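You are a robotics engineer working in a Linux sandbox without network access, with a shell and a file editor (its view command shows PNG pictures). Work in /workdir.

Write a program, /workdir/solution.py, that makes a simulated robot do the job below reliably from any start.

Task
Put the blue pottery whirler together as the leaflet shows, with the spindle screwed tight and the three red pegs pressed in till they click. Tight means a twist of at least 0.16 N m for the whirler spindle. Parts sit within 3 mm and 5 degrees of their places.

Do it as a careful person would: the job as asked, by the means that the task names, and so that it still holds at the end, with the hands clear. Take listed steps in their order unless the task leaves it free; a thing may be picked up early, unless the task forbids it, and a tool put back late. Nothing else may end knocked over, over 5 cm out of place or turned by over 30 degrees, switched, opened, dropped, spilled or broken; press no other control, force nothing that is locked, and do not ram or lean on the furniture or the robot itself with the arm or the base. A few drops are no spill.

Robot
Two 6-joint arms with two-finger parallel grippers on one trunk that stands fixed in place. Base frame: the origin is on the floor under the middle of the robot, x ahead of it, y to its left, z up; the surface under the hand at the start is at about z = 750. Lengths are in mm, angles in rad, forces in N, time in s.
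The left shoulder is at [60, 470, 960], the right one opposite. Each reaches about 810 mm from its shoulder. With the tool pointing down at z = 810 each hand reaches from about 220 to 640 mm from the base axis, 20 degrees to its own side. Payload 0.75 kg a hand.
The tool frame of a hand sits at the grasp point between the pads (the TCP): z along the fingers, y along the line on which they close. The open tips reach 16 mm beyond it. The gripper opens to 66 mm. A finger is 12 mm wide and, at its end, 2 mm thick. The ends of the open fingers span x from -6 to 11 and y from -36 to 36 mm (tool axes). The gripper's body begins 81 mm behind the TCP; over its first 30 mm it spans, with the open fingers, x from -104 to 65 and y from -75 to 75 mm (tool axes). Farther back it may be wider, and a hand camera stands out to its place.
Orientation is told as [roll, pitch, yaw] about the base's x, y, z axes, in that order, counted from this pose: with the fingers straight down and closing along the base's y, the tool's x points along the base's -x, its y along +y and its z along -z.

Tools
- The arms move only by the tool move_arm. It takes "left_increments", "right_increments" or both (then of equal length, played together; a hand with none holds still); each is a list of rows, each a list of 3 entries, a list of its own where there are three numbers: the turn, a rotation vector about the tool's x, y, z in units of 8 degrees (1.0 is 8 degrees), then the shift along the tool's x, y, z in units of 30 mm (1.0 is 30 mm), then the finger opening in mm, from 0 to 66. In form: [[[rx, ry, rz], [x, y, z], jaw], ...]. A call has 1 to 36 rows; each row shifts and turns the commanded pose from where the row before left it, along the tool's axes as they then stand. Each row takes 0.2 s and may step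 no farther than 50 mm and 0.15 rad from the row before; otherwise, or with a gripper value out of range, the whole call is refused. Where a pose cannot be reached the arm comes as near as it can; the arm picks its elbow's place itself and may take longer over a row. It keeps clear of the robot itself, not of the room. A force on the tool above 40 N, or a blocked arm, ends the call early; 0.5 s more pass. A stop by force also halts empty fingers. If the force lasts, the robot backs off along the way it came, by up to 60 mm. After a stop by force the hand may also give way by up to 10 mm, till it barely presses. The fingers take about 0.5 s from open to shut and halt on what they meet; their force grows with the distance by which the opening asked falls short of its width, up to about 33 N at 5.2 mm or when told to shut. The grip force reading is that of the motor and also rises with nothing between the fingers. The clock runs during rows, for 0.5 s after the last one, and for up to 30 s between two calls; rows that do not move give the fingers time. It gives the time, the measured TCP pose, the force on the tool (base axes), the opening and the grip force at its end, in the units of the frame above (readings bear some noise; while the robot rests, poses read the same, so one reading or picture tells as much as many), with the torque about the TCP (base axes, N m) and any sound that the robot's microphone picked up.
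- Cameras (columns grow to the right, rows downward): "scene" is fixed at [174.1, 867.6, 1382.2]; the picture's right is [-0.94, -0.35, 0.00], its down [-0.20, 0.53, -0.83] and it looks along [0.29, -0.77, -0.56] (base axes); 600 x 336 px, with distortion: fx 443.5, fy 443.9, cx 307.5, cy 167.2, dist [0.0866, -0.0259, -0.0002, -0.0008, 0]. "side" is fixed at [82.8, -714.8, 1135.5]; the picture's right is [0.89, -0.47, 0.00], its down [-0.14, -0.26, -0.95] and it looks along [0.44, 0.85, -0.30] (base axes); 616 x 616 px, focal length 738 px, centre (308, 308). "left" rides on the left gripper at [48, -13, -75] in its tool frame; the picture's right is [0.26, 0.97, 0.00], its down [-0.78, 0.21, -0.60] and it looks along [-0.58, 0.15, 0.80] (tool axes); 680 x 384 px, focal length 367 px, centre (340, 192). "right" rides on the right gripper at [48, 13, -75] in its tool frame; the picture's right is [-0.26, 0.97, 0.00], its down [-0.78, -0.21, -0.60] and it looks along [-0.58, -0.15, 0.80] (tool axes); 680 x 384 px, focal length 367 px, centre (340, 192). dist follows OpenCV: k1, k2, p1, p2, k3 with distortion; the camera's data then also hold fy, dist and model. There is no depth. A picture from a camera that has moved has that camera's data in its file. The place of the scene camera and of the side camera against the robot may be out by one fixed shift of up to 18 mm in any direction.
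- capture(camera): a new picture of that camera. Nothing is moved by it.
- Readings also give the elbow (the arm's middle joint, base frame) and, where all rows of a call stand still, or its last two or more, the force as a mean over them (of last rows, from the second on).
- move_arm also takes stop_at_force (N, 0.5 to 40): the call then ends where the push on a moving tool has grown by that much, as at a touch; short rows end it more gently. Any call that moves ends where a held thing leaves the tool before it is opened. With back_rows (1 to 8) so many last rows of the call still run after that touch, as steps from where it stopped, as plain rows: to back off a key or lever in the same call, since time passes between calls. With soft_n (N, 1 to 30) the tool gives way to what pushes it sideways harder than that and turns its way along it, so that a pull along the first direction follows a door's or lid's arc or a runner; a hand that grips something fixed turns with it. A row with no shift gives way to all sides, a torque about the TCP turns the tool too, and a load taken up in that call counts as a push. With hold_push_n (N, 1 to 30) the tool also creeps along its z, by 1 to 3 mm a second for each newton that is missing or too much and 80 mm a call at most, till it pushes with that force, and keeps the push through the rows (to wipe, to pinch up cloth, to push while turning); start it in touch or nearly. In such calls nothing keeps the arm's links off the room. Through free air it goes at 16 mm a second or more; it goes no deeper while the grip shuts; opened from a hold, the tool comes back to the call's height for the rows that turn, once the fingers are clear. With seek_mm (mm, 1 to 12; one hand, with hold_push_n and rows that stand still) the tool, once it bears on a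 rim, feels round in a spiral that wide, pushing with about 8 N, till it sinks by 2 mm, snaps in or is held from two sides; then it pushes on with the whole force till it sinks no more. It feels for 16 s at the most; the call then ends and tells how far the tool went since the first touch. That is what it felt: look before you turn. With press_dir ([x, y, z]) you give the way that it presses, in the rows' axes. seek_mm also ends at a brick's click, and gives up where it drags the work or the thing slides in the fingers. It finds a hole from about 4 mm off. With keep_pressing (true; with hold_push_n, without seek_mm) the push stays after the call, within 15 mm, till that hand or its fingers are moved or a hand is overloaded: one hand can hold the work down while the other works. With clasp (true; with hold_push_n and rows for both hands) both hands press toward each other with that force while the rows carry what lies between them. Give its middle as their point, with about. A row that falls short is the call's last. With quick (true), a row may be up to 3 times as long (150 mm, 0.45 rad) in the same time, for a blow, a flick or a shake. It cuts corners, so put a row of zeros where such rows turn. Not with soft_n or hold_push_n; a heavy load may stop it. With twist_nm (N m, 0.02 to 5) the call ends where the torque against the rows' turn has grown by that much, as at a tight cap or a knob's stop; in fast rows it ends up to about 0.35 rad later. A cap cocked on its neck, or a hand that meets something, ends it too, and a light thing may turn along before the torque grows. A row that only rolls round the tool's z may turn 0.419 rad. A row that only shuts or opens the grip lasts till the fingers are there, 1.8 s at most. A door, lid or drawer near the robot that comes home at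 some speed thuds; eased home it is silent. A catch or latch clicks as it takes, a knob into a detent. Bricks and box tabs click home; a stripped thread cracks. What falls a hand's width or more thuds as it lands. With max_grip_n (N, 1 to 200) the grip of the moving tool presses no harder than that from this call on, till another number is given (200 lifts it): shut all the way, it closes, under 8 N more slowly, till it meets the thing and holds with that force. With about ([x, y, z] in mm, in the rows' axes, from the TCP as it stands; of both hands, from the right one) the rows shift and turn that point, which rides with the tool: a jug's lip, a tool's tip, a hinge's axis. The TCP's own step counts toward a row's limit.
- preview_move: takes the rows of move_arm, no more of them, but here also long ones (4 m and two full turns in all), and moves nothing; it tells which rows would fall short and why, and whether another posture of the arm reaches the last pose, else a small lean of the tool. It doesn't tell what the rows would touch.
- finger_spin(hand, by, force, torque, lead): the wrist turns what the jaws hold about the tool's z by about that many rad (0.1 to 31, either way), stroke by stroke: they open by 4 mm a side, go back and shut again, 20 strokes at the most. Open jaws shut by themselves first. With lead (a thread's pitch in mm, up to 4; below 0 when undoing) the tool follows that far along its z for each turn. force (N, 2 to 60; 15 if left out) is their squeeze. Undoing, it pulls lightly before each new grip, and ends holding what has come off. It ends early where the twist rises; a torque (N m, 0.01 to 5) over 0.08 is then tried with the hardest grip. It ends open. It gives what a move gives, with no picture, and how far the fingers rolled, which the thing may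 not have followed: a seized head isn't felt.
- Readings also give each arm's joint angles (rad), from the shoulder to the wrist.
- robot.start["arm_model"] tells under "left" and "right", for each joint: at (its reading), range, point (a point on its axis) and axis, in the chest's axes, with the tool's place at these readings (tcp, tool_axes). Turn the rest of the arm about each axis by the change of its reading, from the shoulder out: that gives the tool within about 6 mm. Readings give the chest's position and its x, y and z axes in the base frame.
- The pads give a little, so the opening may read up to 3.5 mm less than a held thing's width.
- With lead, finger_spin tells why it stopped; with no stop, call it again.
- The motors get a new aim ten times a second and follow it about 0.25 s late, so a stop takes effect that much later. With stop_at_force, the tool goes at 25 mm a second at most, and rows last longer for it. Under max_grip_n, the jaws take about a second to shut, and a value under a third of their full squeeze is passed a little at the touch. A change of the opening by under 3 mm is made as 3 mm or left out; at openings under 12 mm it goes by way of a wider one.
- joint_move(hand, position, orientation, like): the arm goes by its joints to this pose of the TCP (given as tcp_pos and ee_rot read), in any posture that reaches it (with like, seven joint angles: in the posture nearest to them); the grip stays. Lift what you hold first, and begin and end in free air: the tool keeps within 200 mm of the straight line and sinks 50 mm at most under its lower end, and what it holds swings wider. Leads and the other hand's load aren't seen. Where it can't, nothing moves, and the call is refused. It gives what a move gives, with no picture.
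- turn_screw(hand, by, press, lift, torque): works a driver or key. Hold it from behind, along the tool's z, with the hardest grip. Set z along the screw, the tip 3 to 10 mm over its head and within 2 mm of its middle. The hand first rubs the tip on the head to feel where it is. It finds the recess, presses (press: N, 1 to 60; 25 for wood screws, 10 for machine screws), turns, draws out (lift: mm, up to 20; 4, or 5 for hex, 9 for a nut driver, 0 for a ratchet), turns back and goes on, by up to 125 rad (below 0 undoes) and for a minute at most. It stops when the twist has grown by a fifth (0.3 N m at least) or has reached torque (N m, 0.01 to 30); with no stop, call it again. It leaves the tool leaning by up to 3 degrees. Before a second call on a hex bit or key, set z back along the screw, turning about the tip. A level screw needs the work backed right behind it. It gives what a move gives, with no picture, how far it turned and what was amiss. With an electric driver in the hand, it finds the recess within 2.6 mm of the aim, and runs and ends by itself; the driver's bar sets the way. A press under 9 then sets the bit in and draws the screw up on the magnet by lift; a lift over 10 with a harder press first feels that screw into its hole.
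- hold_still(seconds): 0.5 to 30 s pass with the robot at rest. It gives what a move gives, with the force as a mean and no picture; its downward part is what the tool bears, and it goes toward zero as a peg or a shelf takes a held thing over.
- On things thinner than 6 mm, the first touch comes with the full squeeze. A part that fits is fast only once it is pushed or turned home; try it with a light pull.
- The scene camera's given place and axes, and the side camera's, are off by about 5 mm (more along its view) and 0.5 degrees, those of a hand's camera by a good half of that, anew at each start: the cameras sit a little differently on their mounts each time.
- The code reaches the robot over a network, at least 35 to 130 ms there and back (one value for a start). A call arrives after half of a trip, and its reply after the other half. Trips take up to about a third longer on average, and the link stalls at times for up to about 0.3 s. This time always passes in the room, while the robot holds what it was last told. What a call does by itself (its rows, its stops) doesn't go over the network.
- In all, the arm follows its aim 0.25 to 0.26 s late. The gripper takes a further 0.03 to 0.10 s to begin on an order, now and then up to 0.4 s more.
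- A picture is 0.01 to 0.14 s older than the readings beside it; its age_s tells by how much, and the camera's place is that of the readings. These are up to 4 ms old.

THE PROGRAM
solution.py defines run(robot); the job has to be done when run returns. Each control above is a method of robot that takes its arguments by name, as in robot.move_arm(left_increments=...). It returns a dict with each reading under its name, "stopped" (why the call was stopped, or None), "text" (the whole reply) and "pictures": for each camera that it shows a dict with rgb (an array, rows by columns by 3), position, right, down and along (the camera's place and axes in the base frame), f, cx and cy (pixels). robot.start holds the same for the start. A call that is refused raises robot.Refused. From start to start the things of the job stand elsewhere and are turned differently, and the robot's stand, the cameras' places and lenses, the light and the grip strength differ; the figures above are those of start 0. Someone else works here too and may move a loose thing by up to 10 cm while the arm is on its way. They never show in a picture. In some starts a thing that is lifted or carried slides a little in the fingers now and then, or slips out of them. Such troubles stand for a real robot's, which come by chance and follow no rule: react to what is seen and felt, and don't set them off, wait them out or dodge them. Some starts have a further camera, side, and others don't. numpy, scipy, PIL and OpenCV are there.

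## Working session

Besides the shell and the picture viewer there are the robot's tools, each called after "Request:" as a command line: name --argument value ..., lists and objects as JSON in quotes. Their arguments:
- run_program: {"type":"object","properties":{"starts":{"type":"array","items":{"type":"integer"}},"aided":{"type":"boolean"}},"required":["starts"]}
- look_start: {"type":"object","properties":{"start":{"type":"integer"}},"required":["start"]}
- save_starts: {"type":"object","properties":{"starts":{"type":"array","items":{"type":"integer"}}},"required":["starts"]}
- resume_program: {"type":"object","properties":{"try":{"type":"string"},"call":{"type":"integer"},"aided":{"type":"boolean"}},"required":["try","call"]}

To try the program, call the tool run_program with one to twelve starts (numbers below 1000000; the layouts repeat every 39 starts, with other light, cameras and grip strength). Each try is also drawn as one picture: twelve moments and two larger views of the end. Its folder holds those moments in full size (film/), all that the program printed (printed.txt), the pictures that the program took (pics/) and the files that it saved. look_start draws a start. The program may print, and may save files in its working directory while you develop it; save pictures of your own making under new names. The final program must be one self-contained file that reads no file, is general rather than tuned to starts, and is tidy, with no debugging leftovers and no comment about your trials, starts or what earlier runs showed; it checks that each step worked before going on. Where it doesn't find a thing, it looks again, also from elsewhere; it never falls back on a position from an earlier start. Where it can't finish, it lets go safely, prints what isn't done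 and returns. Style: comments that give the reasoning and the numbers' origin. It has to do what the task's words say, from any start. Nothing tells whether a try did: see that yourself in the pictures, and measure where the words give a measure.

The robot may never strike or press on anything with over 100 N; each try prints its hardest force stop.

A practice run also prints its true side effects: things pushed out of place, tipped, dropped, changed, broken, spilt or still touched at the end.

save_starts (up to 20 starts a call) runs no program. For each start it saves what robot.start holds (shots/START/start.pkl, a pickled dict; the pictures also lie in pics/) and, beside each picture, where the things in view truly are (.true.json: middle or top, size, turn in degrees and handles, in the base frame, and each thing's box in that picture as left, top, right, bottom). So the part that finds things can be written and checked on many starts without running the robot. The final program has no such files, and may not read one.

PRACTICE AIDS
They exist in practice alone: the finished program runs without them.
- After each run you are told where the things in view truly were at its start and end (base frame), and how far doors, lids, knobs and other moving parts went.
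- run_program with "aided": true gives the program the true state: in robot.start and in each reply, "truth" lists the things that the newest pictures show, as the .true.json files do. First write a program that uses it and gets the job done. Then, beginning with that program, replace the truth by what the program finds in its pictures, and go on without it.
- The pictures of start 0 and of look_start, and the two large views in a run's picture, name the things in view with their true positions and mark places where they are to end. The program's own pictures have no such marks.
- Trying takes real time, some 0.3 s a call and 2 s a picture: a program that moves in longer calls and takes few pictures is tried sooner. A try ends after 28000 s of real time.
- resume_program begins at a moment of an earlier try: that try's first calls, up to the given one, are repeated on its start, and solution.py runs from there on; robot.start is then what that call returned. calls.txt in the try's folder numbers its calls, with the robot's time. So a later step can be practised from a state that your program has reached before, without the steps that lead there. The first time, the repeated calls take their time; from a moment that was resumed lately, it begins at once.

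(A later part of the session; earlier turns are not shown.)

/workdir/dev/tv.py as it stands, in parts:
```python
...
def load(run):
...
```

```bash
cd /workdir; cat src/p2_shapes.py
```

```text
# -------------------------------------------------------------- part models

class Piece:
    """A convex (radius, height) profile, turned about z or swept along an outline."""

    def __init__(self, profile, outline=None, at=(0, 0), step=3.0):
        self.profile = np.array(profile, float)
        self.at = np.r_[at, 0.0]
        self.round = outline is None
        if self.round:
            count = 72 if self.profile[:, 0].max() > 30 else 32
            # Slightly enlarged, so that the polygon's sides straddle the circle.
            outline = circle(1 + (np.pi / count) ** 2 / 2.5, 0, count)[:, :2]
        outline = np.array(outline, float)
        sides = np.roll(outline, -1, 0) - outline
        self.walls = unit(np.c_[sides[:, 1], -sides[:, 0]])
        self.widths = (self.walls * outline).sum(1)
        runs = np.roll(self.profile, -1, 0) - self.profile
        faces = unit(np.c_[runs[:, 1], -runs[:, 0]])
        real = self.profile[:, 0] + np.roll(self.profile[:, 0], -1) > 0  # The axis is no face.
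        self.faces, self.levels = faces[real], (faces * self.profile).sum(1)[real]
        corners = np.array([np.c_[outline * r, np.full(len(outline), z)] for r, z in self.profile])
        normals = unit(np.array([np.c_[self.walls * a, np.full(len(outline), b)] for a, b in faces]))
        edges = []  # Point, direction, and the normals of the two faces that meet there.
        for i, j in np.ndindex(corners.shape[:2]):
            start = corners[i, j]
            for end, other in ((corners[i, (j + 1) % len(outline)], normals[i - 1, j]),
                               (corners[(i + 1) % len(corners), j], normals[i, j - 1])):
                length = norm(end - start)
                if length > 0.3 and normals[i, j] @ other < 0.99999 and norm((start + end)[:2]) > 0.2:
                    count = max(1, int(length / step + 0.43))
                    edges += [(self.at + start + (end - start) * (k + 0.5) / count,
                               (end - start) / length, normals[i, j], other) for k in range(count)]
        self.edges = np.array(edges)

    def distance(self, points):
        """At most the distance to the surface; below 0 inside."""
        points = points - self.at
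        if self.round:
            radius = np.hypot(points[..., 0], points[..., 1])
        else:
            radius = (points[..., :2] @ self.walls.T - self.widths).max(-1) + 1
        return (np.stack([radius, points[..., 2]], -1) @ self.faces.T - self.levels).max(-1)


def rod(*profile, **options):
    """A piece without a bore, from the outer points of its profile."""
    return Piece([(0, profile[0][1]), *profile, (0, profile[-1][1])], **options)


def block(half_x, half_y, bottom, top, angle=0.0, **options):
    corners = np.array([[1, -1], [1, 1], [-1, 1], [-1, -1]]) * [half_x, half_y]
    return rod((1, bottom), (1, top), outline=corners @ turn(Z, angle)[:2, :2].T, **options)


def drawn_circle(radius, height, at=(0, 0)):
    """Edges for a circle that shows on a top face, such as the dark of a hole."""
    count = int(np.clip(3 * radius, 12, 48))
    points, up = circle(radius, height, count), np.tile(Z, (count, 1))
    return np.stack([points + np.r_[at, 0], unit(np.cross(up, points)), up, -up], 1)


class Shape:
    """A part's model: its edges for the cameras, its body for keeping clear.

    marks are points on it that show its colour. rests lists how it can lie on
    a flat top (the pose over the touched point, for heading 0); headings is how
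    many different headings the search tries.
    """

    def __init__(self, name, pieces, colour=None, marks=(), drawn=(), rests=(np.eye(4),), headings=(0.0,)):
        self.name, self.pieces, self.colour = name, pieces, colour
        self.marks, self.rests, self.headings = np.array(marks, float), np.array(rests), np.array(headings)
        edges = list(drawn)
        for piece in pieces:
            bare = np.ones(len(piece.edges), bool)
            for other in pieces:
                if other is not piece:
                    bare &= other.distance(piece.edges[:, 0]) > 0.05
            edges.append(piece.edges[bare])
        self.edges = np.vstack(edges)
        # Creases of under 60 degrees are too faint to count on, except as outlines.
        self.sharp = (self.edges[:, 2] * self.edges[:, 3]).sum(1) < 0.52
        self.low, self.high = self.edges[:, 0].min(0), self.edges[:, 0].max(0)
        self.middle = (self.low + self.high) / 2
        self.radius = norm(self.edges[:, 0] - self.middle, axis=1).max()
        self.skin = self.edges[scattered(len(self.edges), 120), 0]

    def distance(self, points):
        return np.min([piece.distance(points) for piece in self.pieces], 0)

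    def seen(self, pose, eye):
        """Points and directions (own frame) of the edges that show from eye."""
        points, along, first, second = self.edges.transpose(1, 0, 2)
        rays = unit(carry(inv(pose), eye[None]) - points)
        a, b = (first * rays).sum(1) > 0, (second * rays).sum(1) > 0
        shows = np.flatnonzero((a != b) | (a & self.sharp))
        probes = points[shows, None] + rays[shows, None] * np.geomspace(1, 70, 12)[:, None]
        shows = shows[(self.distance(probes) > -0.15).all(1)]
        return points[shows], along[shows]


def lying(height, rise=0.0):
    """A pin-like part on its side, its top end toward +x and raised by the angle rise."""
    return shift(Z * height) @ turn(Y, np.pi / 2 - rise)


# The parts' dimensions were measured in close pictures of them. Foot, head, rings
# and board have their origin in the middle of their underside; spindle and peg
# have it half way along, with z toward the end that is up in the whirler.
FOOT_TOP, FOOT_BOSS = 42.0, 24.0
SPINDLE_TIP, HEX_BOTTOM, HEX_TOP, SPINDLE_TOP = -37.0, -28.0, -12.0, 37.0
PEG_TIP, PEG_SHOULDER, PEG_TOP = -21.0, -10.2, 21.0
HEAD_TOP, HUB, RING_RADIUS = 40.0, 21.0, 19.0
BOSSES = circle(56, HEAD_TOP, 3)
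BOARD_TOP, POST_TOP = 16.0, 26.0
POSTS = np.array([[x, -30, POST_TOP] for x in (-90, -15, 60)], float)

FOOT = Shape(
    'foot',
    [rod((68, 0), (68, 13.3), (61, 19.7), (50, 23.6), (36, 26.4), (24, 28.3)),
     Piece([(6.7, 27), (FOOT_BOSS, 27), (FOOT_BOSS, 39.5), (21.8, FOOT_TOP), (6.7, FOOT_TOP)])],
    'blue', np.r_[circle(58, 21, 10), circle(36, 27, 6)], [drawn_circle(5.24, 39.5)])
# The spindle lies on a flat of its hexagon. Its shaft rests on the same top
# (8 degrees down), on the board's edge (12 degrees up), or its hexagon on the board.
SPINDLE = Shape(
    'spindle',
    [rod((1, HEX_BOTTOM), (1, HEX_TOP), outline=carry(turn(Z, np.pi / 6), circle(17.32, 0, 6))[:, :2]),
     rod((8, HEX_TOP - 0.5), (8, 35.5), (6.5, SPINDLE_TOP)),
     rod((4.6, SPINDLE_TIP), (4.6, HEX_BOTTOM + 0.5))],
    'grey', np.outer([0, -22, -16, -8, 8, 16, 24, 32], Z),
    rests=[lying(13.3, -8 * DEG), lying(21, 12 * DEG)], headings=around(36))
PEG = Shape(
    'peg',
    [rod((8, PEG_SHOULDER), (8, 18.3), (5.3, PEG_TOP)), rod((3, PEG_TIP), (4, -20), (4, PEG_SHOULDER + 0.5))],
    'red', np.outer([3, -7, -2, 8, 13, 18], Z), rests=[lying(8)], headings=around(24))
WASHER = Shape('washer', [Piece([(8.6, 0), (RING_RADIUS, 0), (RING_RADIUS, 7), (8.6, 7)])],
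               'grey', circle(16, 7, 10))
# The ball ring's cage is 5.3 thick; its balls stand out to 8.
BALL_RING = Shape('ball ring', [Piece([(8.4, 1.35), (RING_RADIUS, 1.35), (RING_RADIUS, 6.65), (8.4, 6.65)])],
                  'warm', circle(17.5, 6.65, 10))
THICKNESS = {WASHER: 7.0, BALL_RING: 8.0}
HEAD = Shape(
    'head',
    [Piece([(66, 26), (80, 26), (80, HEAD_TOP), (66, HEAD_TOP)]), rod((HUB, 0), (HUB, HEAD_TOP))]
    + [block(23.5, 3.65, 30, HEAD_TOP, angle, at=middle[:2], step=5)
       for angle, middle in zip(around(3), -circle(43, 0, 3))]
    + [block(14, 3.65, 30, HEAD_TOP, angle, at=middle[:2], step=5)
       for angle, middle in zip(around(3), circle(33.5, 0, 3))]
    + [Piece([(4.8, 26), (11, 26), (11, HEAD_TOP), (4.8, HEAD_TOP)], at=boss[:2]) for boss in BOSSES],
    'grey', np.r_[[HEAD_TOP * Z], circle(14, HEAD_TOP, 3), circle(70, HEAD_TOP, 12)], headings=around(60)[:20])
BOARD = Shape(
    'board', [block(125, 60, 0, BOARD_TOP, step=8)],
    drawn=[drawn_circle(r, BOARD_TOP, (x, 30)) for x, r in ((-90, 4.6), (-30, 4.6), (30, 4.6), (95, 5.3))],
    headings=around(120))
# The leaflet is 420 wide and 306 tall, and leans back by 30 degrees from its lower edge.
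LEANING = shift(5 * Z) @ turn(Y, 30 * DEG)
LEAFLET = Shape('leaflet', [block(1, 210, 0, 306, step=14)], 'grey', grid([-1], spread(200, 50), [12, 150]),
                rests=[LEANING], headings=spread(21, 3) * DEG)

# A finger as its outline in the hand's camera gives it: corners as x, distance out
# from the jaw's face, z. It is a wedge whose middle lies 2.6 off the tool's axis,
# with a round lump at its root.
PAD_X, FINGERTIP = 2.6, 16.0
WEDGE = np.array([[PAD_X + side * x, out, z] for side in (-1, 1) for x, out, z in
                  ((5.1, 0, FINGERTIP), (5.1, 2.8, FINGERTIP), (28.5, 6.8, -62), (22, 34.3, -62))])
LUMP = np.array([[x, out, z] for out in (8, 34) for x, z in ((0, -48), (24, -45), (32, -53), (34, -66), (0, -66))])


def both_fingers(points, width):
    return np.array([(points + Y * width / 2) * [1, side, 1] for side in (-1, 1)])


class OpenFingers:
    """The open fingers as a model to fit: they show how the camera sits on its hand."""

    colour = None

    @staticmethod
    def seen(pose, eye):
        eye = carry(inv(pose), eye[None])
        points, along = [], []
        for corners in both_fingers(WEDGE, 66):
            rays = corners - eye
            outline = corners[cv2.convexHull(np.float32(rays[:, :2] / rays[:, 2:]), returnPoints=False)[:, 0]]
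            for start, end in zip(outline, np.roll(outline, -1, 0)):
                points += list(np.linspace(start, end, 2 + int(norm(end - start) ** 0.7 * 2.5))[1:-1])
                along += [unit(end - start)] * (len(points) - len(along))
        near_tip = np.array(points)[:, 2] > -30
        return np.array(points)[near_tip], np.array(along)[near_tip]
```

```bash
cd /workdir; cat src/p3_vision.py
```

```text
# -------------------------------------------------------------------- vision

GLARE = 248  # Pixels this bright have lost their colour.


class View:
    """A hand camera's picture, and where that camera stood."""

    def __init__(self, picture, arm):
        self.arm, self.width = arm, arm.width
        told = frame(np.c_[picture['right'], picture['down'], picture['along']], picture['position'])
        self.q = arm.untold(told @ inv(arm.mount))
        self.rgb = picture['rgb']
        self.focal, self.centre = picture['f'], np.array([picture['cx'], picture['cy']]) - 0.5
        self.size = np.array(self.rgb.shape[1::-1])
        self.place()

    def place(self):
        """Take up the arm's present calibration, and blank out the fingers."""
        self.camera, self.tool = self.arm.camera(self.q), self.arm.tool(self.q)
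        self.eye = spot(self.camera)
        self.free, self.maps = np.ones(self.rgb.shape[:2], np.uint8), {}
        for corners in (*both_fingers(WEDGE, self.width), *both_fingers(LUMP, self.width)):
            self.blank(carry(self.tool, corners))

    def blank(self, points):
        outline = cv2.convexHull(np.int32(np.clip(self.project(points), -5000, 5000)))
        cv2.fillConvexPoly(self.free, outline, 0)
        cv2.polylines(self.free, [outline], True, 0, 7)

    def project(self, points):
        local = (points - self.eye) @ self.camera[:3, :3]
        return local[..., :2] / np.maximum(local[..., 2:], 1) * self.focal + self.centre

    def look_up(self, image, pixels, outside=0):
        u, v = np.moveaxis(np.clip(pixels + 0.5, 2, self.size - 3).astype(int), -1, 0)
        return np.where((u > 2) & (v > 2) & (u < self.size[0] - 3) & (v < self.size[1] - 3), image[v, u], outside)

    def shows(self, points):
        return self.look_up(self.free, self.project(points)) > 0

    def tints(self):
        """Per pixel, log(red / blue) and log(red / green): these ignore brightness."""
        red, green, blue = np.log(cv2.blur(self.rgb, (3, 3)).astype(np.float32) + 8).transpose(2, 0, 1)
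        return red - blue, red - green

    def wood(self):
        """Tints from the middle of the work area, most of which is bare table."""
        points = grid(np.arange(280, 620, 8), np.arange(-220, 340, 8), [TABLE])
        pixels = self.project(points[self.shows(points)])
        pixels = pixels[self.look_up(self.rgb[..., 0], pixels) < GLARE]
        return np.array([self.look_up(tint, pixels) for tint in self.tints()])

    def colour(self, name):
        """How well each pixel has a colour (0 to 1), judged against the table's wood."""
        if name not in self.maps:
            warmth, redness = (tint - wood for tint, wood in zip(self.tints(), self.arm.wood))
            margin = {'blue': -0.6 - warmth, 'red': redness - 0.4,
                      'grey': np.minimum(-0.15 - warmth, warmth + 1.0),
                      'warm': np.minimum(warmth + 0.15, 0.4 - redness)}[name]  # Wood and brass.
            fits = np.clip(0.5 + margin * 6, 0, 1)
            if name in ('grey', 'warm'):  # In glare, wood and metal look alike.
                fits[self.rgb[..., :2].min(2) >= GLARE] = 0.55
            self.maps[name] = np.where(self.free, fits, 0.3).astype(np.float32)
        return self.maps[name]

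    def stark(self):
        """The picture with departures from the wood's colour stressed, and shadows on it subdued."""
        if 'stark' not in self.maps:
            warmth, redness = self.arm.wood
            wood = unit(np.exp([0, -redness, -warmth]))
            self.maps['stark'] = self.rgb @ np.float32(2 * np.eye(3) - 1.3 * np.outer(wood, wood))
        return self.maps['stark']

    def edge_maps(self, slack):
        """For eight directions, how clear an edge runs that way within slack pixels."""
        if 0 not in self.maps:
            smooth = cv2.GaussianBlur(self.stark(), (0, 0), 0.8)
            dx, dy = cv2.Sobel(smooth, -1, 1, 0, scale=1 / 8), cv2.Sobel(smooth, -1, 0, 1, scale=1 / 8)
            xx, xy, yy = (dx * dx).sum(2), (dx * dy).sum(2), (dy * dy).sum(2)
            across = [s * s * xx - 2 * s * c * xy + c * c * yy for c, s, _ in np.float32(circle(1, 0, 16)[:8])]
            # Wood grain and noise stay under 3 grey levels a pixel; 15 is a sure edge.
            strength = np.clip((np.sqrt(xx + yy) - 3) / 12, 0, 1) * self.free
            self.maps[0] = np.uint8([255 * strength * np.clip(a / (xx + yy + 1), 0, 1) ** 4 for a in across])
        if slack not in self.maps:
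            wide, narrow = (cv2.getStructuringElement(cv2.MORPH_ELLIPSE, (2 * r + 1,) * 2) for r in (slack, slack // 2))
            maps = np.array([cv2.dilate(m, wide) // 2 + cv2.dilate(m, narrow) // 2 for m in self.maps[0]])
            maps[:, self.free == 0] = maps[:, [0, -1]] = maps[:, :, [0, -1]] = 70  # Unseen: neither for nor against.
            self.maps[slack] = maps
        return self.maps[slack]

    def rate(self, shape, poses, offsets, slack):
        """Scores (0 to 1) for each pose at each offset; edges may be slack mm off."""
        middle = offsets.mean(0)
        pixels = self.focal * slack / norm(spot(poses[0]) + middle - self.eye)
        maps = self.edge_maps(int(np.clip(round(pixels), 1, 12)))
        axes = self.camera[:3, :3]
        moves = np.float32(offsets @ axes)[:, None]

        def indices(points):
            local = np.float32((points - self.eye) @ axes) + moves
            scale = self.focal / np.maximum(local[..., 2], 1)
            return [np.clip(local[..., k] * scale + np.float32(self.centre[k] + 0.5), 0, self.size[k] - 1).astype(int)
                    for k in (1, 0)]

        scores = []
        for pose in poses:
            points, along = shape.seen(pose, self.eye - middle)
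            some = scattered(len(points), 80)
            points, along = carry(pose, points[some]), along[some] @ pose[:3, :3].T
            du, dv = (self.project(points + middle + along) - self.project(points + middle)).T
            ways = np.round(np.arctan2(dv, du) * 8 / np.pi).astype(int) % 8
            score = maps[(ways, *indices(points))].mean(1) / 255
            if shape.colour:
                score = 0.7 * score + 0.3 * self.colour(shape.colour)[tuple(indices(carry(pose, shape.marks)))].mean(1)
            scores.append(score)
        return np.array(scores)

    def edges(self, points, along, reach):
        """Look reach pixels to both sides of model edges for the picture's edge.

        Gives the normals in the picture, how far along them the edge lies, its
        contrast, and whether the place can be seen at all.
        """
        pixels = self.project(points)
        tangents = unit(self.project(points + 0.2 * along) - pixels)
        normals = np.c_[-tangents[:, 1], tangents[:, 0]]
        steps = spread(reach + 1.5, 0.5)
        where = (pixels[:, None, None] + steps[:, None, None] * normals[:, None, None]
                 + spread(1.5, 1.5)[:, None] * tangents[:, None, None])
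        samples = cv2.remap(self.stark(), np.float32(where.reshape(len(points), -1, 2)), None, cv2.INTER_LINEAR,
                            borderMode=cv2.BORDER_REPLICATE)
        profile = samples.reshape(where.shape[:3] + (3,)).mean(2)
        slope = norm(profile[:, 4:] - profile[:, :-4], axis=2)
        before, here, after, steps = slope[:, :-2], slope[:, 1:-1], slope[:, 2:], steps[3:-3]
        peaks = here * (here >= before) * (here > after)
        best = np.arange(len(points)), (peaks * np.exp(-0.8 * (steps / reach) ** 2)).argmax(1)
        bend = np.minimum(before[best] - 2 * here[best] + after[best], -1e-6)
        offsets = steps[best[1]] + np.clip(0.25 * (before[best] - after[best]) / bend, -0.5, 0.5)
        clear = self.look_up(self.free, pixels) * self.look_up(self.free, pixels + offsets[:, None] * normals)
        return normals, offsets, peaks[best] * clear, clear > 0


def doubt(sizes, axes=np.eye(4)):
    """The information matrix of a pose known to these sizes (mm, degrees) along axes."""
    rotation = np.kron(np.eye(2), axes[:3, :3])
    return rotation @ np.diag((np.array(sizes, float) * ([1] * 3 + [DEG] * 3)) ** -2.0) @ rotation.T


class Fit:
    """A model drawn onto the edges in some views, starting from a guess.

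    match is the share of its visible edges that the pictures confirm, visible the
    share that is in view, and knowledge the information that the edges gave.
    """

    def __init__(self, shape, guess, views, prior, slack=3.0):
        self.shape, self.pose = shape, guess
        widest = np.clip(slack * views[-1].focal / norm(spot(guess) - views[-1].eye), 3, 14)
        for reach in np.r_[np.geomspace(widest, 2, 5), 1.5]:
            rows, offsets, contrast, clear = (np.concatenate(column) for column in
                                              zip(*[self.compare(view, reach) for view in views]))
            step, drift = np.zeros(6), between(guess, self.pose)
            for _ in range(6):
                # Faint edges count less, and far ones are likely something else's.
                weights = np.clip((contrast - 7) / 14, 0, 1) / (1 + ((offsets - rows @ step) * 4 / reach) ** 2)
                self.knowledge = rows.T @ (rows * weights[:, None])
                step = np.linalg.solve(self.knowledge + prior, rows.T @ (weights * offsets) - prior @ drift)
            self.pose = nudge(self.pose, step)
        self.visible = clear.mean()
        self.match = ((contrast > 10) & (np.abs(offsets - rows @ step) < 1)).sum() / (clear.sum() + 3)
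        self.tint = 1.0
        if shape.colour:
            marks = carry(self.pose, shape.marks)
            tints = [view.look_up(view.colour(shape.colour), view.project(marks))[view.shows(marks)] for view in views]
            self.tint = (np.concatenate(tints).sum() + 0.25) / (sum(map(len, tints)) + 0.5)

    def compare(self, view, reach):
        points, along = self.shape.seen(self.pose, view.eye)
        points = carry(self.pose, points)
        normals, offsets, contrast, clear = view.edges(points, along @ self.pose[:3, :3].T, reach)
        # How each point's picture moves along its normal as the model shifts and turns.
        local = (points - view.eye) @ view.camera[:3, :3]
        inward = -(normals * local[:, :2]).sum(1) / local[:, 2]
        pull = np.c_[normals, inward] * view.focal / local[:, 2:] @ view.camera[:3, :3].T
        return np.c_[pull, np.cross(points - spot(self.pose), pull)], offsets, contrast, clear


def best_poses(view, shape, poses, offsets, slack, count=3):
    """The best-rated poses that lie clearly apart, as (score, pose)."""
    scores = view.rate(shape, poses, offsets, slack)
    found = []
    for _ in range(min(count, len(offsets))):
        which, where = np.unravel_index(scores.argmax(), scores.shape)
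        found.append((scores[which, where], shift(offsets[where]) @ poses[which]))
        scores[np.ix_(norm(poses[:, :3, :3] - poses[which, :3, :3], axis=(1, 2)) < 0.6,
                      norm(offsets - offsets[where], axis=1) < 4 * slack)] = 0
    return found


def scan(view, shape, places, step):
    """Guesses (score, pose) for a part that rests on any of these places."""
    poses = (turn(Z, shape.headings)[:, None] @ shape.rests).reshape(-1, 4, 4)
    middles = places + carry(poses[0], shape.middle[None])
    keep = view.shows(middles) & (norm(middles - view.eye, axis=1) < 560)
    if shape in (PEG, SPINDLE, FOOT):  # Their middles have their colour, which spares most of the search.
        near = cv2.dilate(view.colour(shape.colour), np.ones((25, 25) if shape is FOOT else (7, 7)))
        keep &= view.look_up(near, view.project(middles)) > 0.6
    # Wood shows round a real part, but not round the leaflet's drawings or things on the floor.
    round_about = view.project(places[keep, None] + circle(min(shape.radius, 85) + 8, 0, 12))
    places, found = places[keep][view.look_up(view.colour('warm'), round_about, 0.3).mean(1) > 0.3], []
    # Which edges show depends on the direction of sight, so the search goes by tiles.
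    tiles = np.unique(places // 110, axis=0, return_inverse=True)[1].ravel()
    for tile in np.unique(tiles):
        found += best_poses(view, shape, poses, places[tiles == tile], 0.7 * step)
    return sorted(found, key=lambda guess: -guess[0])
```

```bash
cd /workdir; cat src/p4_room.py src/p5_arm.py
```

```text
# ------------------------------------------------------------- keeping clear

class Thing:
    """A part and where it is believed to be."""

    def __init__(self, shape, pose):
        self.shape, self.pose = shape, pose

    @property
    def middle(self):
        return carry(self.pose, self.shape.middle[None])[0]

    def distance(self, points):
        """Exact enough within 40 mm; farther off, the distance to a ball or box round it."""
        distance = norm(points - self.middle, axis=-1) - self.shape.radius
        near = distance < 40
        if near.any():
            local = carry(inv(self.pose), points[near])
            boxed = np.maximum(self.shape.low - local, local - self.shape.high).max(-1)
            boxed[boxed < 25] = self.shape.distance(local[boxed < 25])
            distance[near] = boxed
        return distance


def finger_points():
    """Points all over a finger's wedge, closest together at its tip."""
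    tips, roots = WEDGE[[0, 1, 4, 5]], WEDGE[[2, 3, 6, 7]]
    rings = tips + (roots - tips) * (np.array([0, 4, 8, 13, 19, 26, 34, 44, 55, 66, 78]) / 78)[:, None, None]
    return np.concatenate([rings, (rings[:, :2] + rings[:, 2:]) / 2], 1).reshape(-1, 3)


FINGER = np.r_[finger_points(), LUMP]
# The gripper's body in the tool's frame, measured with the other hand's camera:
# the fingers' rail, the camera, the large box opposite it, and the wrist.
BOX = grid([-116, -88, -62], [-24, 0, 24], [-98, -120, -142])
BODY = np.r_[grid([-29, 0, 29], spread(74, 18.5), [-77]), grid([-29, 29], spread(74, 37), [-104]),
             grid([44, 65], [-32, 0, 32], [-74, -96]), BOX, circle(32, -135, 6), circle(32, -170, 6)]
BODY_MARGIN = 7.0  # Covers the gaps between the body's points.


def off_line(points, start, end):
    """Distances of points from stretches (one stretch for each set of points)."""
    run, points = (end - start)[:, None], points - start[:, None]
    share = np.clip((points * run).sum(-1) / (run * run).sum(-1), 0, 1)
    return norm(points - share[..., None] * run, axis=-1)


class Room:
    """What stands on the table, and how a hand gets past it."""

    def __init__(self):
        self.things = []
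        self.unknown = 50.0  # Till all parts are found, anything may lie this high anywhere.
        self.wall = 540.0    # Till the leaflet is found, it may rise anywhere beyond this x.

    def of(self, shape):
        return [thing for thing in self.things if thing.shape is shape]

    def distance(self, points, skip=(), table=True):
        x, _, z = np.moveaxis(points, -1, 0)
        # The robot's own platform ends at x = 165 and is 100 higher than the table.
        distance = np.maximum(x - 170, z - TABLE - 105)
        if table:
            # Fingers may come 2 closer to the table than to things: a touch there does no harm.
            distance = np.minimum(distance, z - TABLE - self.unknown + 2)
        if self.wall and not self.of(LEAFLET):
            distance = np.minimum(distance, (self.wall - x) * np.cos(30 * DEG) + (z - TABLE) * np.sin(30 * DEG))
        for thing in self.things:
            if thing not in skip:
                distance = np.minimum(distance, thing.distance(points))
        return distance

    def clearance(self, arm, q, jaw, load=None, skip=()):
        """For each posture, the least room round arm, fingers and load (shape, pose in the tool)."""
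        elbow, wrist, tool = (arm.base() @ link for link in arm.links(q + arm.error[:6]))
        forearm = spot(wrist)[:, None] + (spot(elbow) - spot(wrist))[:, None] * np.array([[0], [0.2], [0.4]])
        points = [carry(tool, both_fingers(FINGER, jaw).reshape(-1, 3)), carry(tool, BODY), forearm]
        margins = [0, BODY_MARGIN, 50]
        if load:
            points, margins = points + [carry(tool @ load[1], load[0].skin)], margins + [0]
        margins = np.repeat(margins, [len(part[0]) for part in points])
        room = (self.distance(np.concatenate(points, 1), skip) - margins).min(1)
        # The gripper must also stay off its own forearm, upper arm and shoulder.
        shoulder = np.tile(spot(arm.shoulder), (len(q), 1))
        folded = ((off_line(carry(tool, BOX), spot(elbow), spot(wrist)).min(1) < 42)
                  | (off_line(points[1], shoulder, spot(elbow)).min(1) < 70)
                  | (off_line(points[1], shoulder, shoulder - 110 * Z).min(1) < 95))
        return np.where(folded | (arm.leeway(q) < -0.05), -1, room)

    def route(self, arm, goal, load=None, margin=22.0):
        """Postures that lead the arm to goal, or None.

        The way is straight in the joints, or else arches up from the shoulder.
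        Where an end lies closer to things than margin, so may the way near it.
        """
        jaw = min(arm.jaw, OPEN) if load is None else arm.width
        ends = np.minimum(self.clearance(arm, np.array([arm.q, goal]), jaw, load) - 2.5, margin)
        ways = [[goal]]
        for rise, fold in grid([0.12, 0.25, 0.4, 0.65], [1, 0, 1.8]):
            arch = np.array([0, -rise, fold * rise, 0, 0, 0])
            high = np.clip([arm.q + arch, goal + arch], LOWEST, HIGHEST)
            ways += [[high.mean(0), goal], [high[0], goal], [high[1], goal], [*high, goal]]
        ways += [[np.clip(arm.q + arch, LOWEST, HIGHEST), np.r_[waist, PARKED[1:]], high[1], goal]
                 for waist in (arm.q[0], goal[0])]
        for way in ways:
            steps = np.concatenate([np.linspace(a, b, 3 + int(np.abs((b - a) * LEVERS).sum() / 25))
                                    for a, b in zip([arm.q] + way, way)])
            from_ends = np.abs((steps[:, None] - [arm.q, goal]) * LEVERS).max(2)
            needed = np.minimum(margin, (ends + 0.15 * from_ends).min(1))
            if all((self.clearance(arm, steps[part], jaw, load) >= needed[part]).all()
                   for part in (slice(2, None, 4), slice(None))):
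                return way
        return None


LEVERS = np.array([500, 500, 380, 180, 200, 100])  # Roughly how far the gripper goes per rad of each joint.
PARKED = np.array([0.0, -0.5, 2.0, 0.0, 1.6, 0.0])  # Hand high in front of its own shoulder.


# ---------------------------------------------------------------- arm control

# Measured on the joints: friction holds each one still until its aim is
# DEADBAND away, gravity draws it SAG off its aim, and each new aim lands JITTER
# off at random.
DEADBAND = np.array([5, 12.8, 6.5, 4, 2, 8]) / 1000
SAG = np.array([0, 12, -7, 0, 4, 0]) / 1000
JITTER = 0.003
OPEN = 66.0


class Arm(Chain):
    """Drives one arm along joint paths, making up for friction and sag."""

    def __init__(self, robot, name):
        super().__init__(name)
        self.robot, self.name = robot, name
        self.jaw, self.sag, self.deadband = OPEN, SAG, DEADBAND
        self.read(robot.start)
        self.aim = self.q.copy()

    def read(self, reply):
        told = shift(reply[self.name + '_tcp_pos'])
        told[:3, :3] = Rotation.from_euler('xyz', reply[self.name + '_ee_rot']).as_matrix()
        self.q = self.untold(told @ FINGERS_DOWN)
        self.width = reply[self.name + '_width']
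        self.force = np.array(reply[self.name + '_contact_force'])
        self.reply = reply

    @property
    def pose(self):
        return self.tool(self.q)

    def rows(self, poses):
        """move_arm rows that lead through these commanded poses."""
        steps = between(np.eye(4), inv(poses[:-1]) @ poses[1:])
        return [[(step[3:] / (8 * DEG)).tolist(), (step[:3] / 30).tolist(), float(self.jaw)] for step in steps]

    def play(self, aims, **options):
        """Send joint aims as rows; tells whether all of them ran."""
        rows = self.rows(self.told(np.array([self.aim, *aims])))
        for first in range(0, len(rows), 36):
            self.read(self.robot.move_arm(**{self.name + '_increments': rows[first:first + 36]}, **options))
            if self.reply['stopped']:
                self.aim = self.q.copy()  # A stop leaves the command where the arm is.
                return False
        self.aim = np.array(aims[-1])
        return True

    def paced(self, start, end, pace):
        """Aims from start to end, at most pace mm and pace / 330 rad apart."""
        fine = self.told(np.linspace(start, end, 20))
        steps = between(fine[:-1], fine[1:])
        effort = 19 * max(norm(steps[:, :3], axis=1).max(), 330 * norm(steps[:, 3:], axis=1).max()) / pace
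        if effort < 3:
            return list(np.linspace(start, end, int(effort) + 2)[1:])
        speeds = np.r_[0.4, np.ones(int(effort)), 0.5, 0.2]  # Ease in and out, so nothing swings.
        return list(start + np.outer(np.cumsum(speeds) / speeds.sum(), end - start))

    def follow(self, path, pace=42.0, free=True, **options):
        """Go through these postures (free: touching nothing); tells whether it ran unstopped."""
        aims, here, aim = [], self.q, self.aim
        for goal in path:
            # A moving joint's aim leads by the deadband; a resting one's sits in its middle.
            way = np.sign(goal - here) * (np.abs(goal - here) > 0.001)
            lead = way * self.deadband - self.sag
            aims += self.paced(aim, goal + lead, pace)
            here, aim = goal, goal + lead
        before = self.q
        if not self.play(aims, **options):
            return False
        if free:
            # What a joint has fallen short by tells its sag and friction in this posture.
            short = np.clip(goal - self.q, -0.012, 0.012) * (way != 0)
            stuck = np.abs(self.q - before) < 0.001
            short = np.where(stuck, way * np.maximum(np.abs(short), 0.004), short)
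            self.sag = np.clip(self.sag - 0.38 * short, -0.06, 0.06)
            self.deadband = np.clip(self.deadband + 0.15 * short * way, 0.6 * DEADBAND, 1.7 * DEADBAND)
        return True

    def settle(self, goal, point=(0, 0, 0), within=0.7, weights=(1, 1, 1), tries=10):
        """Inch on till a point of the tool is where goal has it; gives the miss.

        Each joint that is moved adds its jitter, so only those are moved that
        gain more than they risk. A degree of turn counts as half a millimetre.
        """
        scale, tip = np.r_[weights, [0.5 / DEG] * 3], shift(point)
        for attempt in range(tries + 1):
            miss = between(self.pose @ tip, goal @ tip) * scale
            if norm(miss) < within or attempt == tries:
                return miss / scale
            levers = (between(self.pose @ tip, self.tool(self.q + 1e-4 * np.eye(6)) @ tip) * scale).T / 1e-4
            choices = []
            for chosen in grid(*[(0, 1)] * 6)[1:]:
                steps = np.linalg.lstsq(levers * chosen, miss, rcond=0.02)[0]
                risk = (chosen * (JITTER * norm(levers, axis=0)) ** 2).sum()
                choices.append((norm(miss - levers @ steps) ** 2 + 0.4 * risk, steps))
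            if not self.follow([self.q + min(choices, key=lambda choice: choice[0])[1]], pace=15):
                raise Trouble(self.reply['stopped'])

    def grip(self, jaw, rows=3, **options):
        """Set the fingers and give them time."""
        self.jaw = jaw
        return self.play([self.aim] * rows, **options)
```

```bash
cd /workdir; cat src/p6_eyes.py; cat dev/tv.py dev/trace.py dev/e6.py; cat /tmp/t.py
```

```text
# ------------------------------------------- looking: calibration and search

ON_TABLE = [30, 30, 1.2, 0.6, 0.6, 30]  # How well (mm, degrees) a level part is known before a fit.
WORK_AREA = grid(np.arange(200, 760, 10), np.arange(-400, 580, 10), [TABLE])
PARTS = {HEAD: 1, BOARD: 1, BALL_RING: 1, WASHER: 2, SPINDLE: 1, PEG: 3}


def ray(pixel):
    """A pixel's direction in a hand camera's frame."""
    return unit(np.r_[np.array(pixel) - (340, 192), 367.4])


class Eyes:
    """Moves the hands about to look: calibrates the arms and finds the parts."""

    def __init__(self, robot):
        self.robot, self.room = robot, Room()
        self.left, self.right = self.arms = Arm(robot, 'left'), Arm(robot, 'right')
        self.views = []
        self.foot = None
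        self.chance = np.random.default_rng(0)

    def travel(self, arm, goal, load=None):
        """Take the arm to a posture; the other one waits out of the way."""
        for mover, target, held in ((self.arms[arm is self.left], PARKED, None), (arm, goal, load)):
            if np.abs(mover.q - target).max() > (0.06 if mover is not arm else 0.001):
                way = self.room.route(mover, target, held)
                if way is None:
                    raise Trouble(f'no free way for the {mover.name} hand')
                if not mover.follow(way, 30 if held else 44):
                    raise Trouble(mover.reply['stopped'])

    def look(self, arm):
        view = View(self.robot.capture(camera=arm.name)['pictures'][arm.name], arm)
        self.views.append(view)
        return view

    def stands(self, arm, target, distances, steepest=90, flattest=40, count=1500):
        """Random postures in which the target shows between the open fingertips."""
        pick = self.chance.uniform
        aim = ray((340, 125))
        cameras = (shift(target) @ turn(Z, pick(-np.pi, np.pi, count))
                   @ turn(Y, (90 - pick(flattest, steepest, count)) * DEG) @ shift(np.outer(pick(*distances, count), Z))
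                   @ turn(Z, pick(-np.pi, np.pi, count)) @ FINGERS_DOWN @ turn(np.cross(aim, Z)))
        q = arm.solve(cameras @ inv(arm.lens()))
        return q[arm.leeway(q) > 0.03]

    def go_to_best(self, arm, postures, costs, margin=20.0):
        """Open the hand at the cheapest of the postures that is clear and can be got to."""
        order = np.argsort(costs)[:400]
        for first in range(0, len(order), 40):
            batch = postures[order[first:first + 40]]
            for goal in batch[self.room.clearance(arm, batch, OPEN) > margin][:4]:
                if self.room.route(arm, goal) is not None:
                    if arm.jaw != OPEN:
                        arm.grip(OPEN)
                    self.travel(arm, goal)
                    return True
        return False

    # The fingertips give each camera's place on its hand, and the foot, seen from
    # several sides, gives the joints' zeros: in truth it stays where it is.

    def see_fingers(self, arm, view):
        """The middle of the open fingertips in the camera's frame."""
        view.free[:] = 1
        guess = best_poses(view, OpenFingers, view.tool[None], grid(*[spread(12, 2)] * 3), 1.5, 1)[0][1]
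        fit = Fit(OpenFingers, guess, [view], doubt([5, 5, 5, 0.3, 0.3, 0.3]), 2)
        if fit.match < 0.5:
            return None
        arm.error[6:9] += (spot(view.tool) - spot(fit.pose)) @ view.tool[:3, :3]
        return carry(inv(view.camera) @ fit.pose, FINGERTIP * Z[None])[0]

    def see_foot(self, view):
        """The foot's fit in a view whose place may still be centimetres off, or None."""
        places = grid(np.arange(200, 760, 6), np.arange(-400, 580, 6), [TABLE])
        guesses = [guess for height in (-14, 0, 14) for guess in scan(view, FOOT, places + height * Z, 6)[:2]]
        fits = [Fit(FOOT, pose, [view], doubt([30, 30, 30, 5, 5, 0.1]), 6) for _, pose in guesses]
        fits = [fit for fit in fits if fit.match > 0.55 and fit.tint > 0.45 and fit.visible > 0.45]
        return max(fits, key=lambda fit: fit.match * fit.visible ** 0.3, default=None)

    def adjust(self, tips, sightings):
        """Least squares for both arms' errors and the foot's place; gives the covariance and misfit."""
        size = len(ERROR_SIZES)
        scales = np.r_[ERROR_SIZES, ERROR_SIZES, 100, 100]

        def misfits(state):
            values, rows = state * scales, [state[:-2]]
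            for arm, error in zip(self.arms, (values[:size], values[size:-2])):
                if tips[arm] is not None:
                    rows.append((carry(arm.lens(error), tips[arm][None])[0] - FINGERTIP * Z) / 0.35)
                own = [sighting[1:] for sighting in sightings if sighting[0] is arm]
                if own:
                    q, seen, weights = (np.array(column) for column in zip(*own))
                    feet = arm.camera(q, error) @ seen
                    off = np.c_[spot(feet) - np.r_[values[-2:], TABLE], -feet[:, 1, 2], feet[:, 0, 2]]
                    rows.append((weights @ off[..., None]).ravel())
            return np.concatenate(rows)

        state = np.r_[self.left.error, self.right.error, self.foot.middle[:2]] / scales
        for _ in range(5):
            misfit = misfits(state)
            slopes = np.array([misfits(state + 1e-4 * step) - misfit for step in np.eye(len(state))]).T / 1e-4
            weights = 1 / (1 + (misfit / 4) ** 2)  # A poor sighting must not drag the rest along.
            covariance = inv(slopes.T @ (slopes * weights[:, None]) + 1e-6 * np.eye(len(state)))
            state -= covariance @ slopes.T @ (weights * misfit)
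        values = state * scales
        self.left.error, self.right.error = values[:size], values[size:-2]
        self.foot.pose = shift(np.r_[values[-2:], TABLE])
        return covariance * np.outer(scales, scales), misfit[2 * size:]

    def telling_stands(self, arm, covariance):
        """Postures to see the foot from, and how little each would tell about this arm."""
        size = len(ERROR_SIZES)
        own = np.r_[np.arange(size) + (size if arm is self.right else 0), -2, -1]
        q = self.stands(arm, self.foot.middle, (215, 400), flattest=28, count=5000)[:500]
        seen = inv(arm.camera(q)) @ self.foot.pose
        slopes = np.stack([between(self.foot.pose, arm.camera(q, arm.error + 1e-3 * step) @ seen) / 1e-3 / step.sum()
                           for step in np.diag(ERROR_SIZES)] + [np.tile(-axis, (len(q), 1)) for axis in np.eye(6)[:2]], 2)
        noise = np.outer(norm(spot(seen), axis=1) / 250, [0.4, 0.4, 0.6, 0.3 * DEG, 0.3 * DEG])
        slopes = slopes[:, :5] / noise[..., None]
        gain = np.linalg.slogdet(np.eye(5) + slopes @ covariance[np.ix_(own, own)] @ slopes.transpose(0, 2, 1))[1]
        return q, 0.15 * np.abs(q - arm.q).max(1) - gain

    def calibrate(self, pictures=7):
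        first = {arm: View(self.robot.start['pictures'][arm.name], arm) for arm in self.arms}
        tips = {arm: self.see_fingers(arm, view) for arm, view in first.items()}
        for arm, view in first.items():
            view.place()
            arm.wood = view.wood()
        self.views += first.values()
        for _ in range(3):
            self.find_foot()
            sightings = []
            covariance = np.diag(np.r_[ERROR_SIZES, ERROR_SIZES, 30, 30] ** 2)
            for arm in (self.right, self.left):
                for _ in range(2 * pictures):
                    count = sum(sighting[0] is arm for sighting in sightings)
                    # At first the hand may be 30 mm from where it seems to be.
                    if count == pictures or not self.go_to_best(arm, *self.telling_stands(arm, covariance),
                                                                margin=45 if count < 2 else 22):
                        break
                    view = self.look(arm)
                    fit = self.see_foot(view)
                    if fit:
                        sightings.append((arm, view.q, inv(view.camera) @ fit.pose, self.weights(fit, view)))
                        covariance, misfit = self.adjust(tips, sightings)
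                        TRACE('calib', arm, fit, misfit)
            # Too few sightings, or ones that disagree, mean that the foot was moved meanwhile.
            if len(sightings) == 2 * pictures and np.mean(np.minimum(misfit ** 2, 50)) < 3:
                for view in self.views:
                    view.place()
                return
            self.views = []
            for arm in self.arms:
                arm.error = np.r_[np.zeros(6), arm.error[6:9], np.zeros(9)]
        raise Trouble('the arms could not be calibrated on the foot')

    @staticmethod
    def weights(fit, view):
        """What turns a sighting's errors in place and tilt into independent ones of size 1."""
        # Edges are good to about half a pixel; the joints' readings to 0.15 mm and 0.05 degrees.
        covariance = inv(fit.knowledge / 0.5 ** 2 + doubt([30, 30, 30, 5, 5, 0.1]))[:5, :5]
        sight = spot(fit.pose) - view.eye
        covariance[:3, :3] += (0.15 ** 2 + (0.05 * DEG * norm(sight)) ** 2) * np.eye(3) + 0.001 ** 2 * np.outer(sight, sight)
        covariance[3:, 3:] += (0.15 * DEG) ** 2 * np.eye(2)
        return inv(np.linalg.cholesky(covariance))

    def find_foot(self):
        """The foot roughly, from the newest pictures or else from further ones."""
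        self.room.things, self.room.wall = [], 540.0
        views = list(self.views)
        for _ in range(14):
            fits = [fit for fit in map(self.see_foot, views) if fit]
            if fits:
                place = spot(max(fits, key=lambda fit: fit.match * fit.visible).pose)
                self.foot = Thing(FOOT, shift(np.r_[place[:2], TABLE]))
                # The leaflet cannot stand nearer than the foot's far rim.
                self.room.things, self.room.wall = [self.foot], place[0] + 80
                return
            views = [self.explore(self.views)]
        raise Trouble('the foot is nowhere to be seen')

    def explore(self, views, wanted=WORK_AREA, gaze=(300, 440)):
        """Take the picture that shows most of those wanted places which the views have not."""
        def shown(camera, free):
            # A place counts only if a part on it would show whole, from near and steep enough.
            local = carry(inv(camera), wanted + 10 * Z)
            pixels = local[..., :2] / np.maximum(local[..., 2:], 1) * self.views[0].focal + self.views[0].centre
            room = self.views[0].look_up(free, pixels) * local[..., 2] / self.views[0].focal
            distance = norm(local, axis=-1)
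            return np.clip(room / 30, 0, 1) * (distance < 500) * (spot(camera)[..., 2:] - TABLE > 0.6 * distance)

        def inland(view):
            return cv2.distanceTransform(np.pad(view.free[1:-1, 1:-1], 1), cv2.DIST_L2, 3)

        # Places count for more where the table is known to be, and for nothing where it is not.
        need = np.ones(len(wanted))
        for view in views:
            need *= 1 - 0.9 * shown(view.camera, inland(view))
        need *= self.room.distance(wanted + 5 * Z, table=False) > 0
        options = []
        for arm in self.arms:
            targets = wanted[self.chance.choice(len(wanted), 2000, p=(need + 1e-9) / (need + 1e-9).sum())]
            q = self.stands(arm, targets, gaze, flattest=45, count=2000)[:150]
            wide = [view for view in self.views if view.arm is arm and view.width > 60] or self.views
            gain = shown(arm.camera(q), inland(wide[0])) @ need
            options.append((-gain / (1 + 0.05 * np.abs(q - arm.q).max(1, initial=0)), q, arm))
        for costs, q, arm in sorted(options, key=lambda option: option[0].min(initial=0)):
            if self.go_to_best(arm, q, costs):
                return self.look(arm)
        raise Trouble('no place to look from')

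    def find_leaflet(self):
        places = grid(self.foot.middle[0] + np.arange(80, 340, 8), np.arange(-250, 450, 12), [TABLE])
        poses = turn(Z, LEAFLET.headings) @ LEANING
        for _ in range(4):
            scores = sum(view.rate(LEAFLET, poses, places, 7) for view in self.views[-16:])
            which, where = np.unravel_index(scores.argmax(), scores.shape)
            fit = Fit(LEAFLET, shift(places[where]) @ poses[which], self.views[-16:], doubt([20, 20, 1, 0.5, 0.5, 5]), 10)
            TRACE('leaflet', fit)
            if fit.match > 0.4 and fit.tint > 0.6:
                self.room.things.append(Thing(LEAFLET, fit.pose))
                return
            self.explore([], places[places[:, 0] < self.foot.middle[0] + 230][::5])


# offline helpers: load library, posed views of run 004
import glob,pickle,time,json,sys
exec(''.join(open(f).read() for f in sorted(glob.glob('/workdir/src/p?_*.py'))))
np.set_printoptions(precision=2,suppress=True,linewidth=220)
class Fake(Chain):
    width=66.
    def __init__(s,n): Chain.__init__(s,n);s.name=n
def draw(view,items,scale=1):
    im=view.rgb[...,::-1].copy();im[view.free==0]=im[view.free==0]//2+[60,0,0]
    im=cv2.resize(im,None,fx=scale,fy=scale,interpolation=cv2.INTER_CUBIC)
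    for shape,pose,txt in items:
        uv=(view.project(carry(pose,shape.seen(pose,view.eye)[0]))+.5)*scale-.5
        for u in np.clip(uv,-99,9999): cv2.circle(im,(int(u[0]*4),int(u[1]*4)),2,(0,255,0),-1,cv2.LINE_AA,2)
        c=np.clip(uv.mean(0),-99,9999);cv2.putText(im,txt,(int(c[0])-20,int(c[1])-15),0,0.45,(255,0,255),1)
    return im
def sheet(ims,cols,out='/tmp/a.png',scale=1):
    ims=list(ims)
    while len(ims)%cols: ims.append(ims[0]*0)
    cv2.imwrite(out,cv2.resize(np.vstack([np.hstack(ims[i:i+cols]) for i in range(0,len(ims),cols)]),None,fx=scale,fy=scale,interpolation=cv2.INTER_AREA))
def run_pics(run,hands=('left','right')):
    out=[]
    for f in sorted(glob.glob(f'/workdir/runs/{run}/pics/*.json')):
        h=f[:-5].split('_')[-1]
        if h in hands:
            p=json.load(open(f));p=p.get('camera',p) if 'position' not in p else p
            p={k:np.array(v) if isinstance(v,list) else v for k,v in p.items()};p['rgb']=cv2.imread(f[:-4]+'png')[...,::-1].copy();p['file']=f
            out.append((h,p))
    return out
def load(run):
    d=pickle.load(open(f'/workdir/runs/{run}/views.pkl','rb'));A={}
    for n,err,w in zip(('left','right'),d['err'],d['wood']): A[n]=Fake(n);A[n].error=err;A[n].wood=w
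    V=[]
    for n,q,width,png in d['views']:
        a=A[n];a.width=width;c=a.told(q)@a.mount
        V.append(View(dict(right=c[:3,0],down=c[:3,1],along=c[:3,2],position=c[:3,3],rgb=cv2.imdecode(png,1),f=367.4,cx=340,cy=192),a))
    for a in A.values(): a.wood=np.median(np.hstack([v.wood() for v in V if v.arm is a]),1)
    return A,V,d['foot']
def truth(run):
    i=int(run.split('start')[1])%39;T={}
    for f in glob.glob(f'/workdir/shots/{i}/pics/*.true.json'):
        for x in json.load(open(f))['things']: T[(x['name'],tuple(x['centre']))]=x
    return list(T.values())
RUNS=['008_start0','009_start7','009_start13','009_start24','009_start27']
import pickle,time
np.set_printoptions(precision=2,suppress=True,linewidth=220)
def TRACE(tag,*a):
    def f(x):
        if isinstance(x,Fit): return f"[{getattr(x.shape,'name','')} {spot(x.pose)} z{x.pose[:3,2]} m{x.match:.2f} v{x.visible:.2f} t{x.tint:.2f}]"
        if isinstance(x,Chain): return x.name
        if isinstance(x,Thing): return f"<{x.shape.name} {spot(x.pose)} z{x.pose[:3,2]}>"
        if isinstance(x,np.ndarray) and x.size>12: return f"rms{np.sqrt(np.mean(x**2)):.2f}"
        if isinstance(x,float): return f"{x:.2f}"
        return str(x)
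    print(f'{time.process_time():.0f}s',tag,*map(f,a))
def dump_views(e,name='views.pkl'):
    pickle.dump(dict(err=[a.error for a in e.arms],wood=[a.wood for a in e.arms],foot=e.foot.pose,views=[(v.arm.name,v.q,v.width,cv2.imencode('.png',v.rgb)[1]) for v in e.views]),open(name,'wb'))
def run(robot):
    e=Eyes(robot)
    e.calibrate()
    for a in e.arms: print(a.name,a.error[:6]/DEG,a.error[6:9],a.error[9:12]/DEG,a.error[12:15],a.error[15:]/DEG)
    e.find_leaflet()
    for i in range(7): v=e.explore(e.views);TRACE('explore',v.arm,v.eye)
    dump_views(e)
exec(open('/workdir/dev/tv.py').read())
CFG={HEAD:(5,0,'head'),BOARD:(7,0,'board'),WASHER:(3,POST_TOP,'washer ring'),SPINDLE:(4,0,'spindle'),PEG:(3,0,'peg')}
res={s:[] for s in CFG};tm={s:0 for s in CFG};bad=[]
for run in RUNS:
    A,V,F=load(run);T=truth(run);ft=[t for t in T if 'foot' in t['name']][0]['centre']
    G=turn(Z,np.arctan2(F[1,3],F[0,3])-np.arctan2(ft[1],ft[0]))
    for v in V[::2]:
        for s,(step,h,names) in CFG.items():
            t0=time.time();places=grid(np.arange(200,760,step),np.arange(-400,580,step),[TABLE+h])
            tp=carry(G,np.array([t['centre'] for t in T if t['name'].split()[-1] in names.split()]))
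            for sc,g in scan(v,s,places,step)[:5]:
                if sc<.4: break
                f=Fit(s,g,[v],doubt([10,10,1.5,2,2,15] if s not in(PEG,SPINDLE) else [10,10,2,6,6,15]),step*.8);good=apart(tp,spot(f.pose)).min()<11
                res[s].append((good,sc,f.match,f.visible,f.tint,run[4:],V.index(v)))
                if not good and f.match>.55 and f.visible>.5 and f.tint>.5: bad.append(draw(v,[(s,f.pose,f'{s.name} {sc:.2f} {f.match:.2f} {f.visible:.2f} {f.tint:.2f}')]))
            tm[s]+=time.time()-t0
for s in CFG:
    R=np.array([r[:5] for r in res[s]]);g=R[:,0]>0;vis=R[:,3]>.6
    print(s.name,round(tm[s]/60,2),'s/view; true',(g&vis).sum(),'\n',np.percentile(R[g&vis,1:],[5,25,50,90],axis=0).T[[0,1,3]].ravel(),'\n false',(~g&vis).sum(),R[~g&vis][np.argsort(-R[~g&vis,2])[:4],1:].ravel())
print(len(bad))
if bad: sheet(bad[:12],3,scale=.8)
```

```bash
kill -- -2604; cd /workdir; ls runs/009_start7 runs/009_start7/pics | head -70; cat runs/009_start7/printed.txt | tail -12; python3 -c "
import json;d=json.load(open('shots/7/pics/000_scene.true.json'));print(json.dumps(d)[:2500])"
```

```text
runs/009_start7:
calls.txt
film
film.png
pics
printed.txt
solution.py
views.pkl

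runs/009_start7/pics:
000_left.json
000_left.png
000_right.json
000_right.png
000_scene.json
000_scene.png
000_side.json
000_side.png
004_right.json
004_right.png
008_right.json
008_right.png
011_right.json
011_right.png
014_right.json
014_right.png
016_right.json
016_right.png
019_right.json
019_right.png
021_right.json
021_right.png
025_left.json
025_left.png
029_left.json
029_left.png
032_left.json
032_left.png
034_left.json
034_left.png
037_left.json
037_left.png
040_left.json
040_left.png
042_left.json
042_left.png
046_left.json
046_left.png
050_right.json
050_right.png
054_left.json
054_left.png
058_right.json
058_right.png
062_left.json
062_left.png
064_left.json
064_left.png
068_right.json
068_right.png
11s calib left [foot [466.84 116.92 749.68] z[-0.  0.  1.] m0.86 v0.96 t0.98] rms0.87
12s calib left [foot [466.57 117.62 750.19] z[ 0. -0.  1.] m0.89 v0.95 t0.93] rms0.86
left [-2.19 -0.26  0.24  4.08 -0.52  0.59] [1.88 0.51 0.82] [ 0.09  0.04 -0.03] [ 0.06  0.07 -1.4 ] [-0.23 -0.02  0.  ]
right [ 0.22  0.43 -0.03 -0.37 -2.31 -2.84] [-0.67 -1.51 -0.1 ] [ 0.08 -0.   -0.08] [-0.06 -0.07 -0.46] [ 0.01 -0.35  0.  ]
16s leaflet [leaflet [676.81  54.16 754.77] z[ 0.5  -0.02  0.86] m0.74 v0.16 t0.99]
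16s explore left [ 535.21  369.51 1172.59]
17s explore right [ 463.61 -261.56 1143.74]
17s explore left [ 267.27  209.49 1050.43]
17s explore right [ 591.76 -339.89 1105.7 ]
18s explore left [ 560.86  142.49 1123.62]
18s explore left [ 139.21  106.34 1126.89]
19s explore right [ 267.34 -410.02 1117.92]
{"time_s": 0.0, "things": [{"name": "bearing washer", "centre": [337.0, -121.0, 779.0], "size": [38.0, 38.0, 7.0], "yaw": 82.0, "tilt": 0, "foot_top_z": [776.0, 783.0], "box": [297, 128, 311, 140]}, {"name": "ball ring", "centre": [411.0, -131.0, 780.0], "size": [38.0, 38.0, 8.0], "yaw": 82.0, "tilt": 0, "foot_top_z": [776.0, 784.0], "box": [271, 136, 286, 147]}, {"name": "bearing washer", "centre": [486.0, -141.0, 779.0], "size": [38.0, 38.0, 7.0], "yaw": 82.0, "tilt": 0, "foot_top_z": [776.0, 783.0], "box": [244, 144, 259, 156]}, {"name": "spoked whirler head", "centre": [460.0, 312.0, 770.0], "size": [160.0, 160.0, 40.0], "yaw": -83.0, "tilt": 0, "foot_top_z": [750.0, 790.0], "box": [320, 252, 400, 333]}, {"name": "whirler spindle", "centre": [369.0, 10.0, 763.0], "size": [35.0, 30.0, 74.0], "yaw": -86.0, "tilt": 98, "foot_top_z": [743.0, 783.0], "box": [307, 167, 332, 185]}, {"name": "centring peg", "centre": [333.0, 69.0, 758.0], "size": [16.0, 16.0, 42.0], "yaw": 86.0, "tilt": 90, "foot_top_z": [750.0, 766.0], "box": [337, 179, 349, 193]}, {"name": "centring peg", "centre": [574.0, 95.0, 758.0], "size": [16.0, 16.0, 42.0], "yaw": 145.0, "tilt": 90, "foot_top_z": [750.0, 766.0], "box": [253, 234, 272, 242]}, {"name": "centring peg", "centre": [560.0, 37.0, 758.0], "size": [16.0, 16.0, 42.0], "yaw": -50.0, "tilt": 90, "foot_top_z": [750.0, 766.0], "box": [248, 212, 266, 222]}, {"name": "whirler parts board", "centre": [430.0, -103.0, 765.0], "size": [120.0, 250.0, 31.0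], "yaw": -98.0, "tilt": 0, "foot_top_z": [750.0, 781.0], "box": [226, 126, 329, 190]}, {"name": "cast whirler foot", "centre": [460.0, 115.0, 771.0], "size": [136.0, 136.0, 42.0], "yaw": -90.0, "tilt": 0, "foot_top_z": [750.0, 792.0], "box": [281, 197, 338, 250]}]}
```

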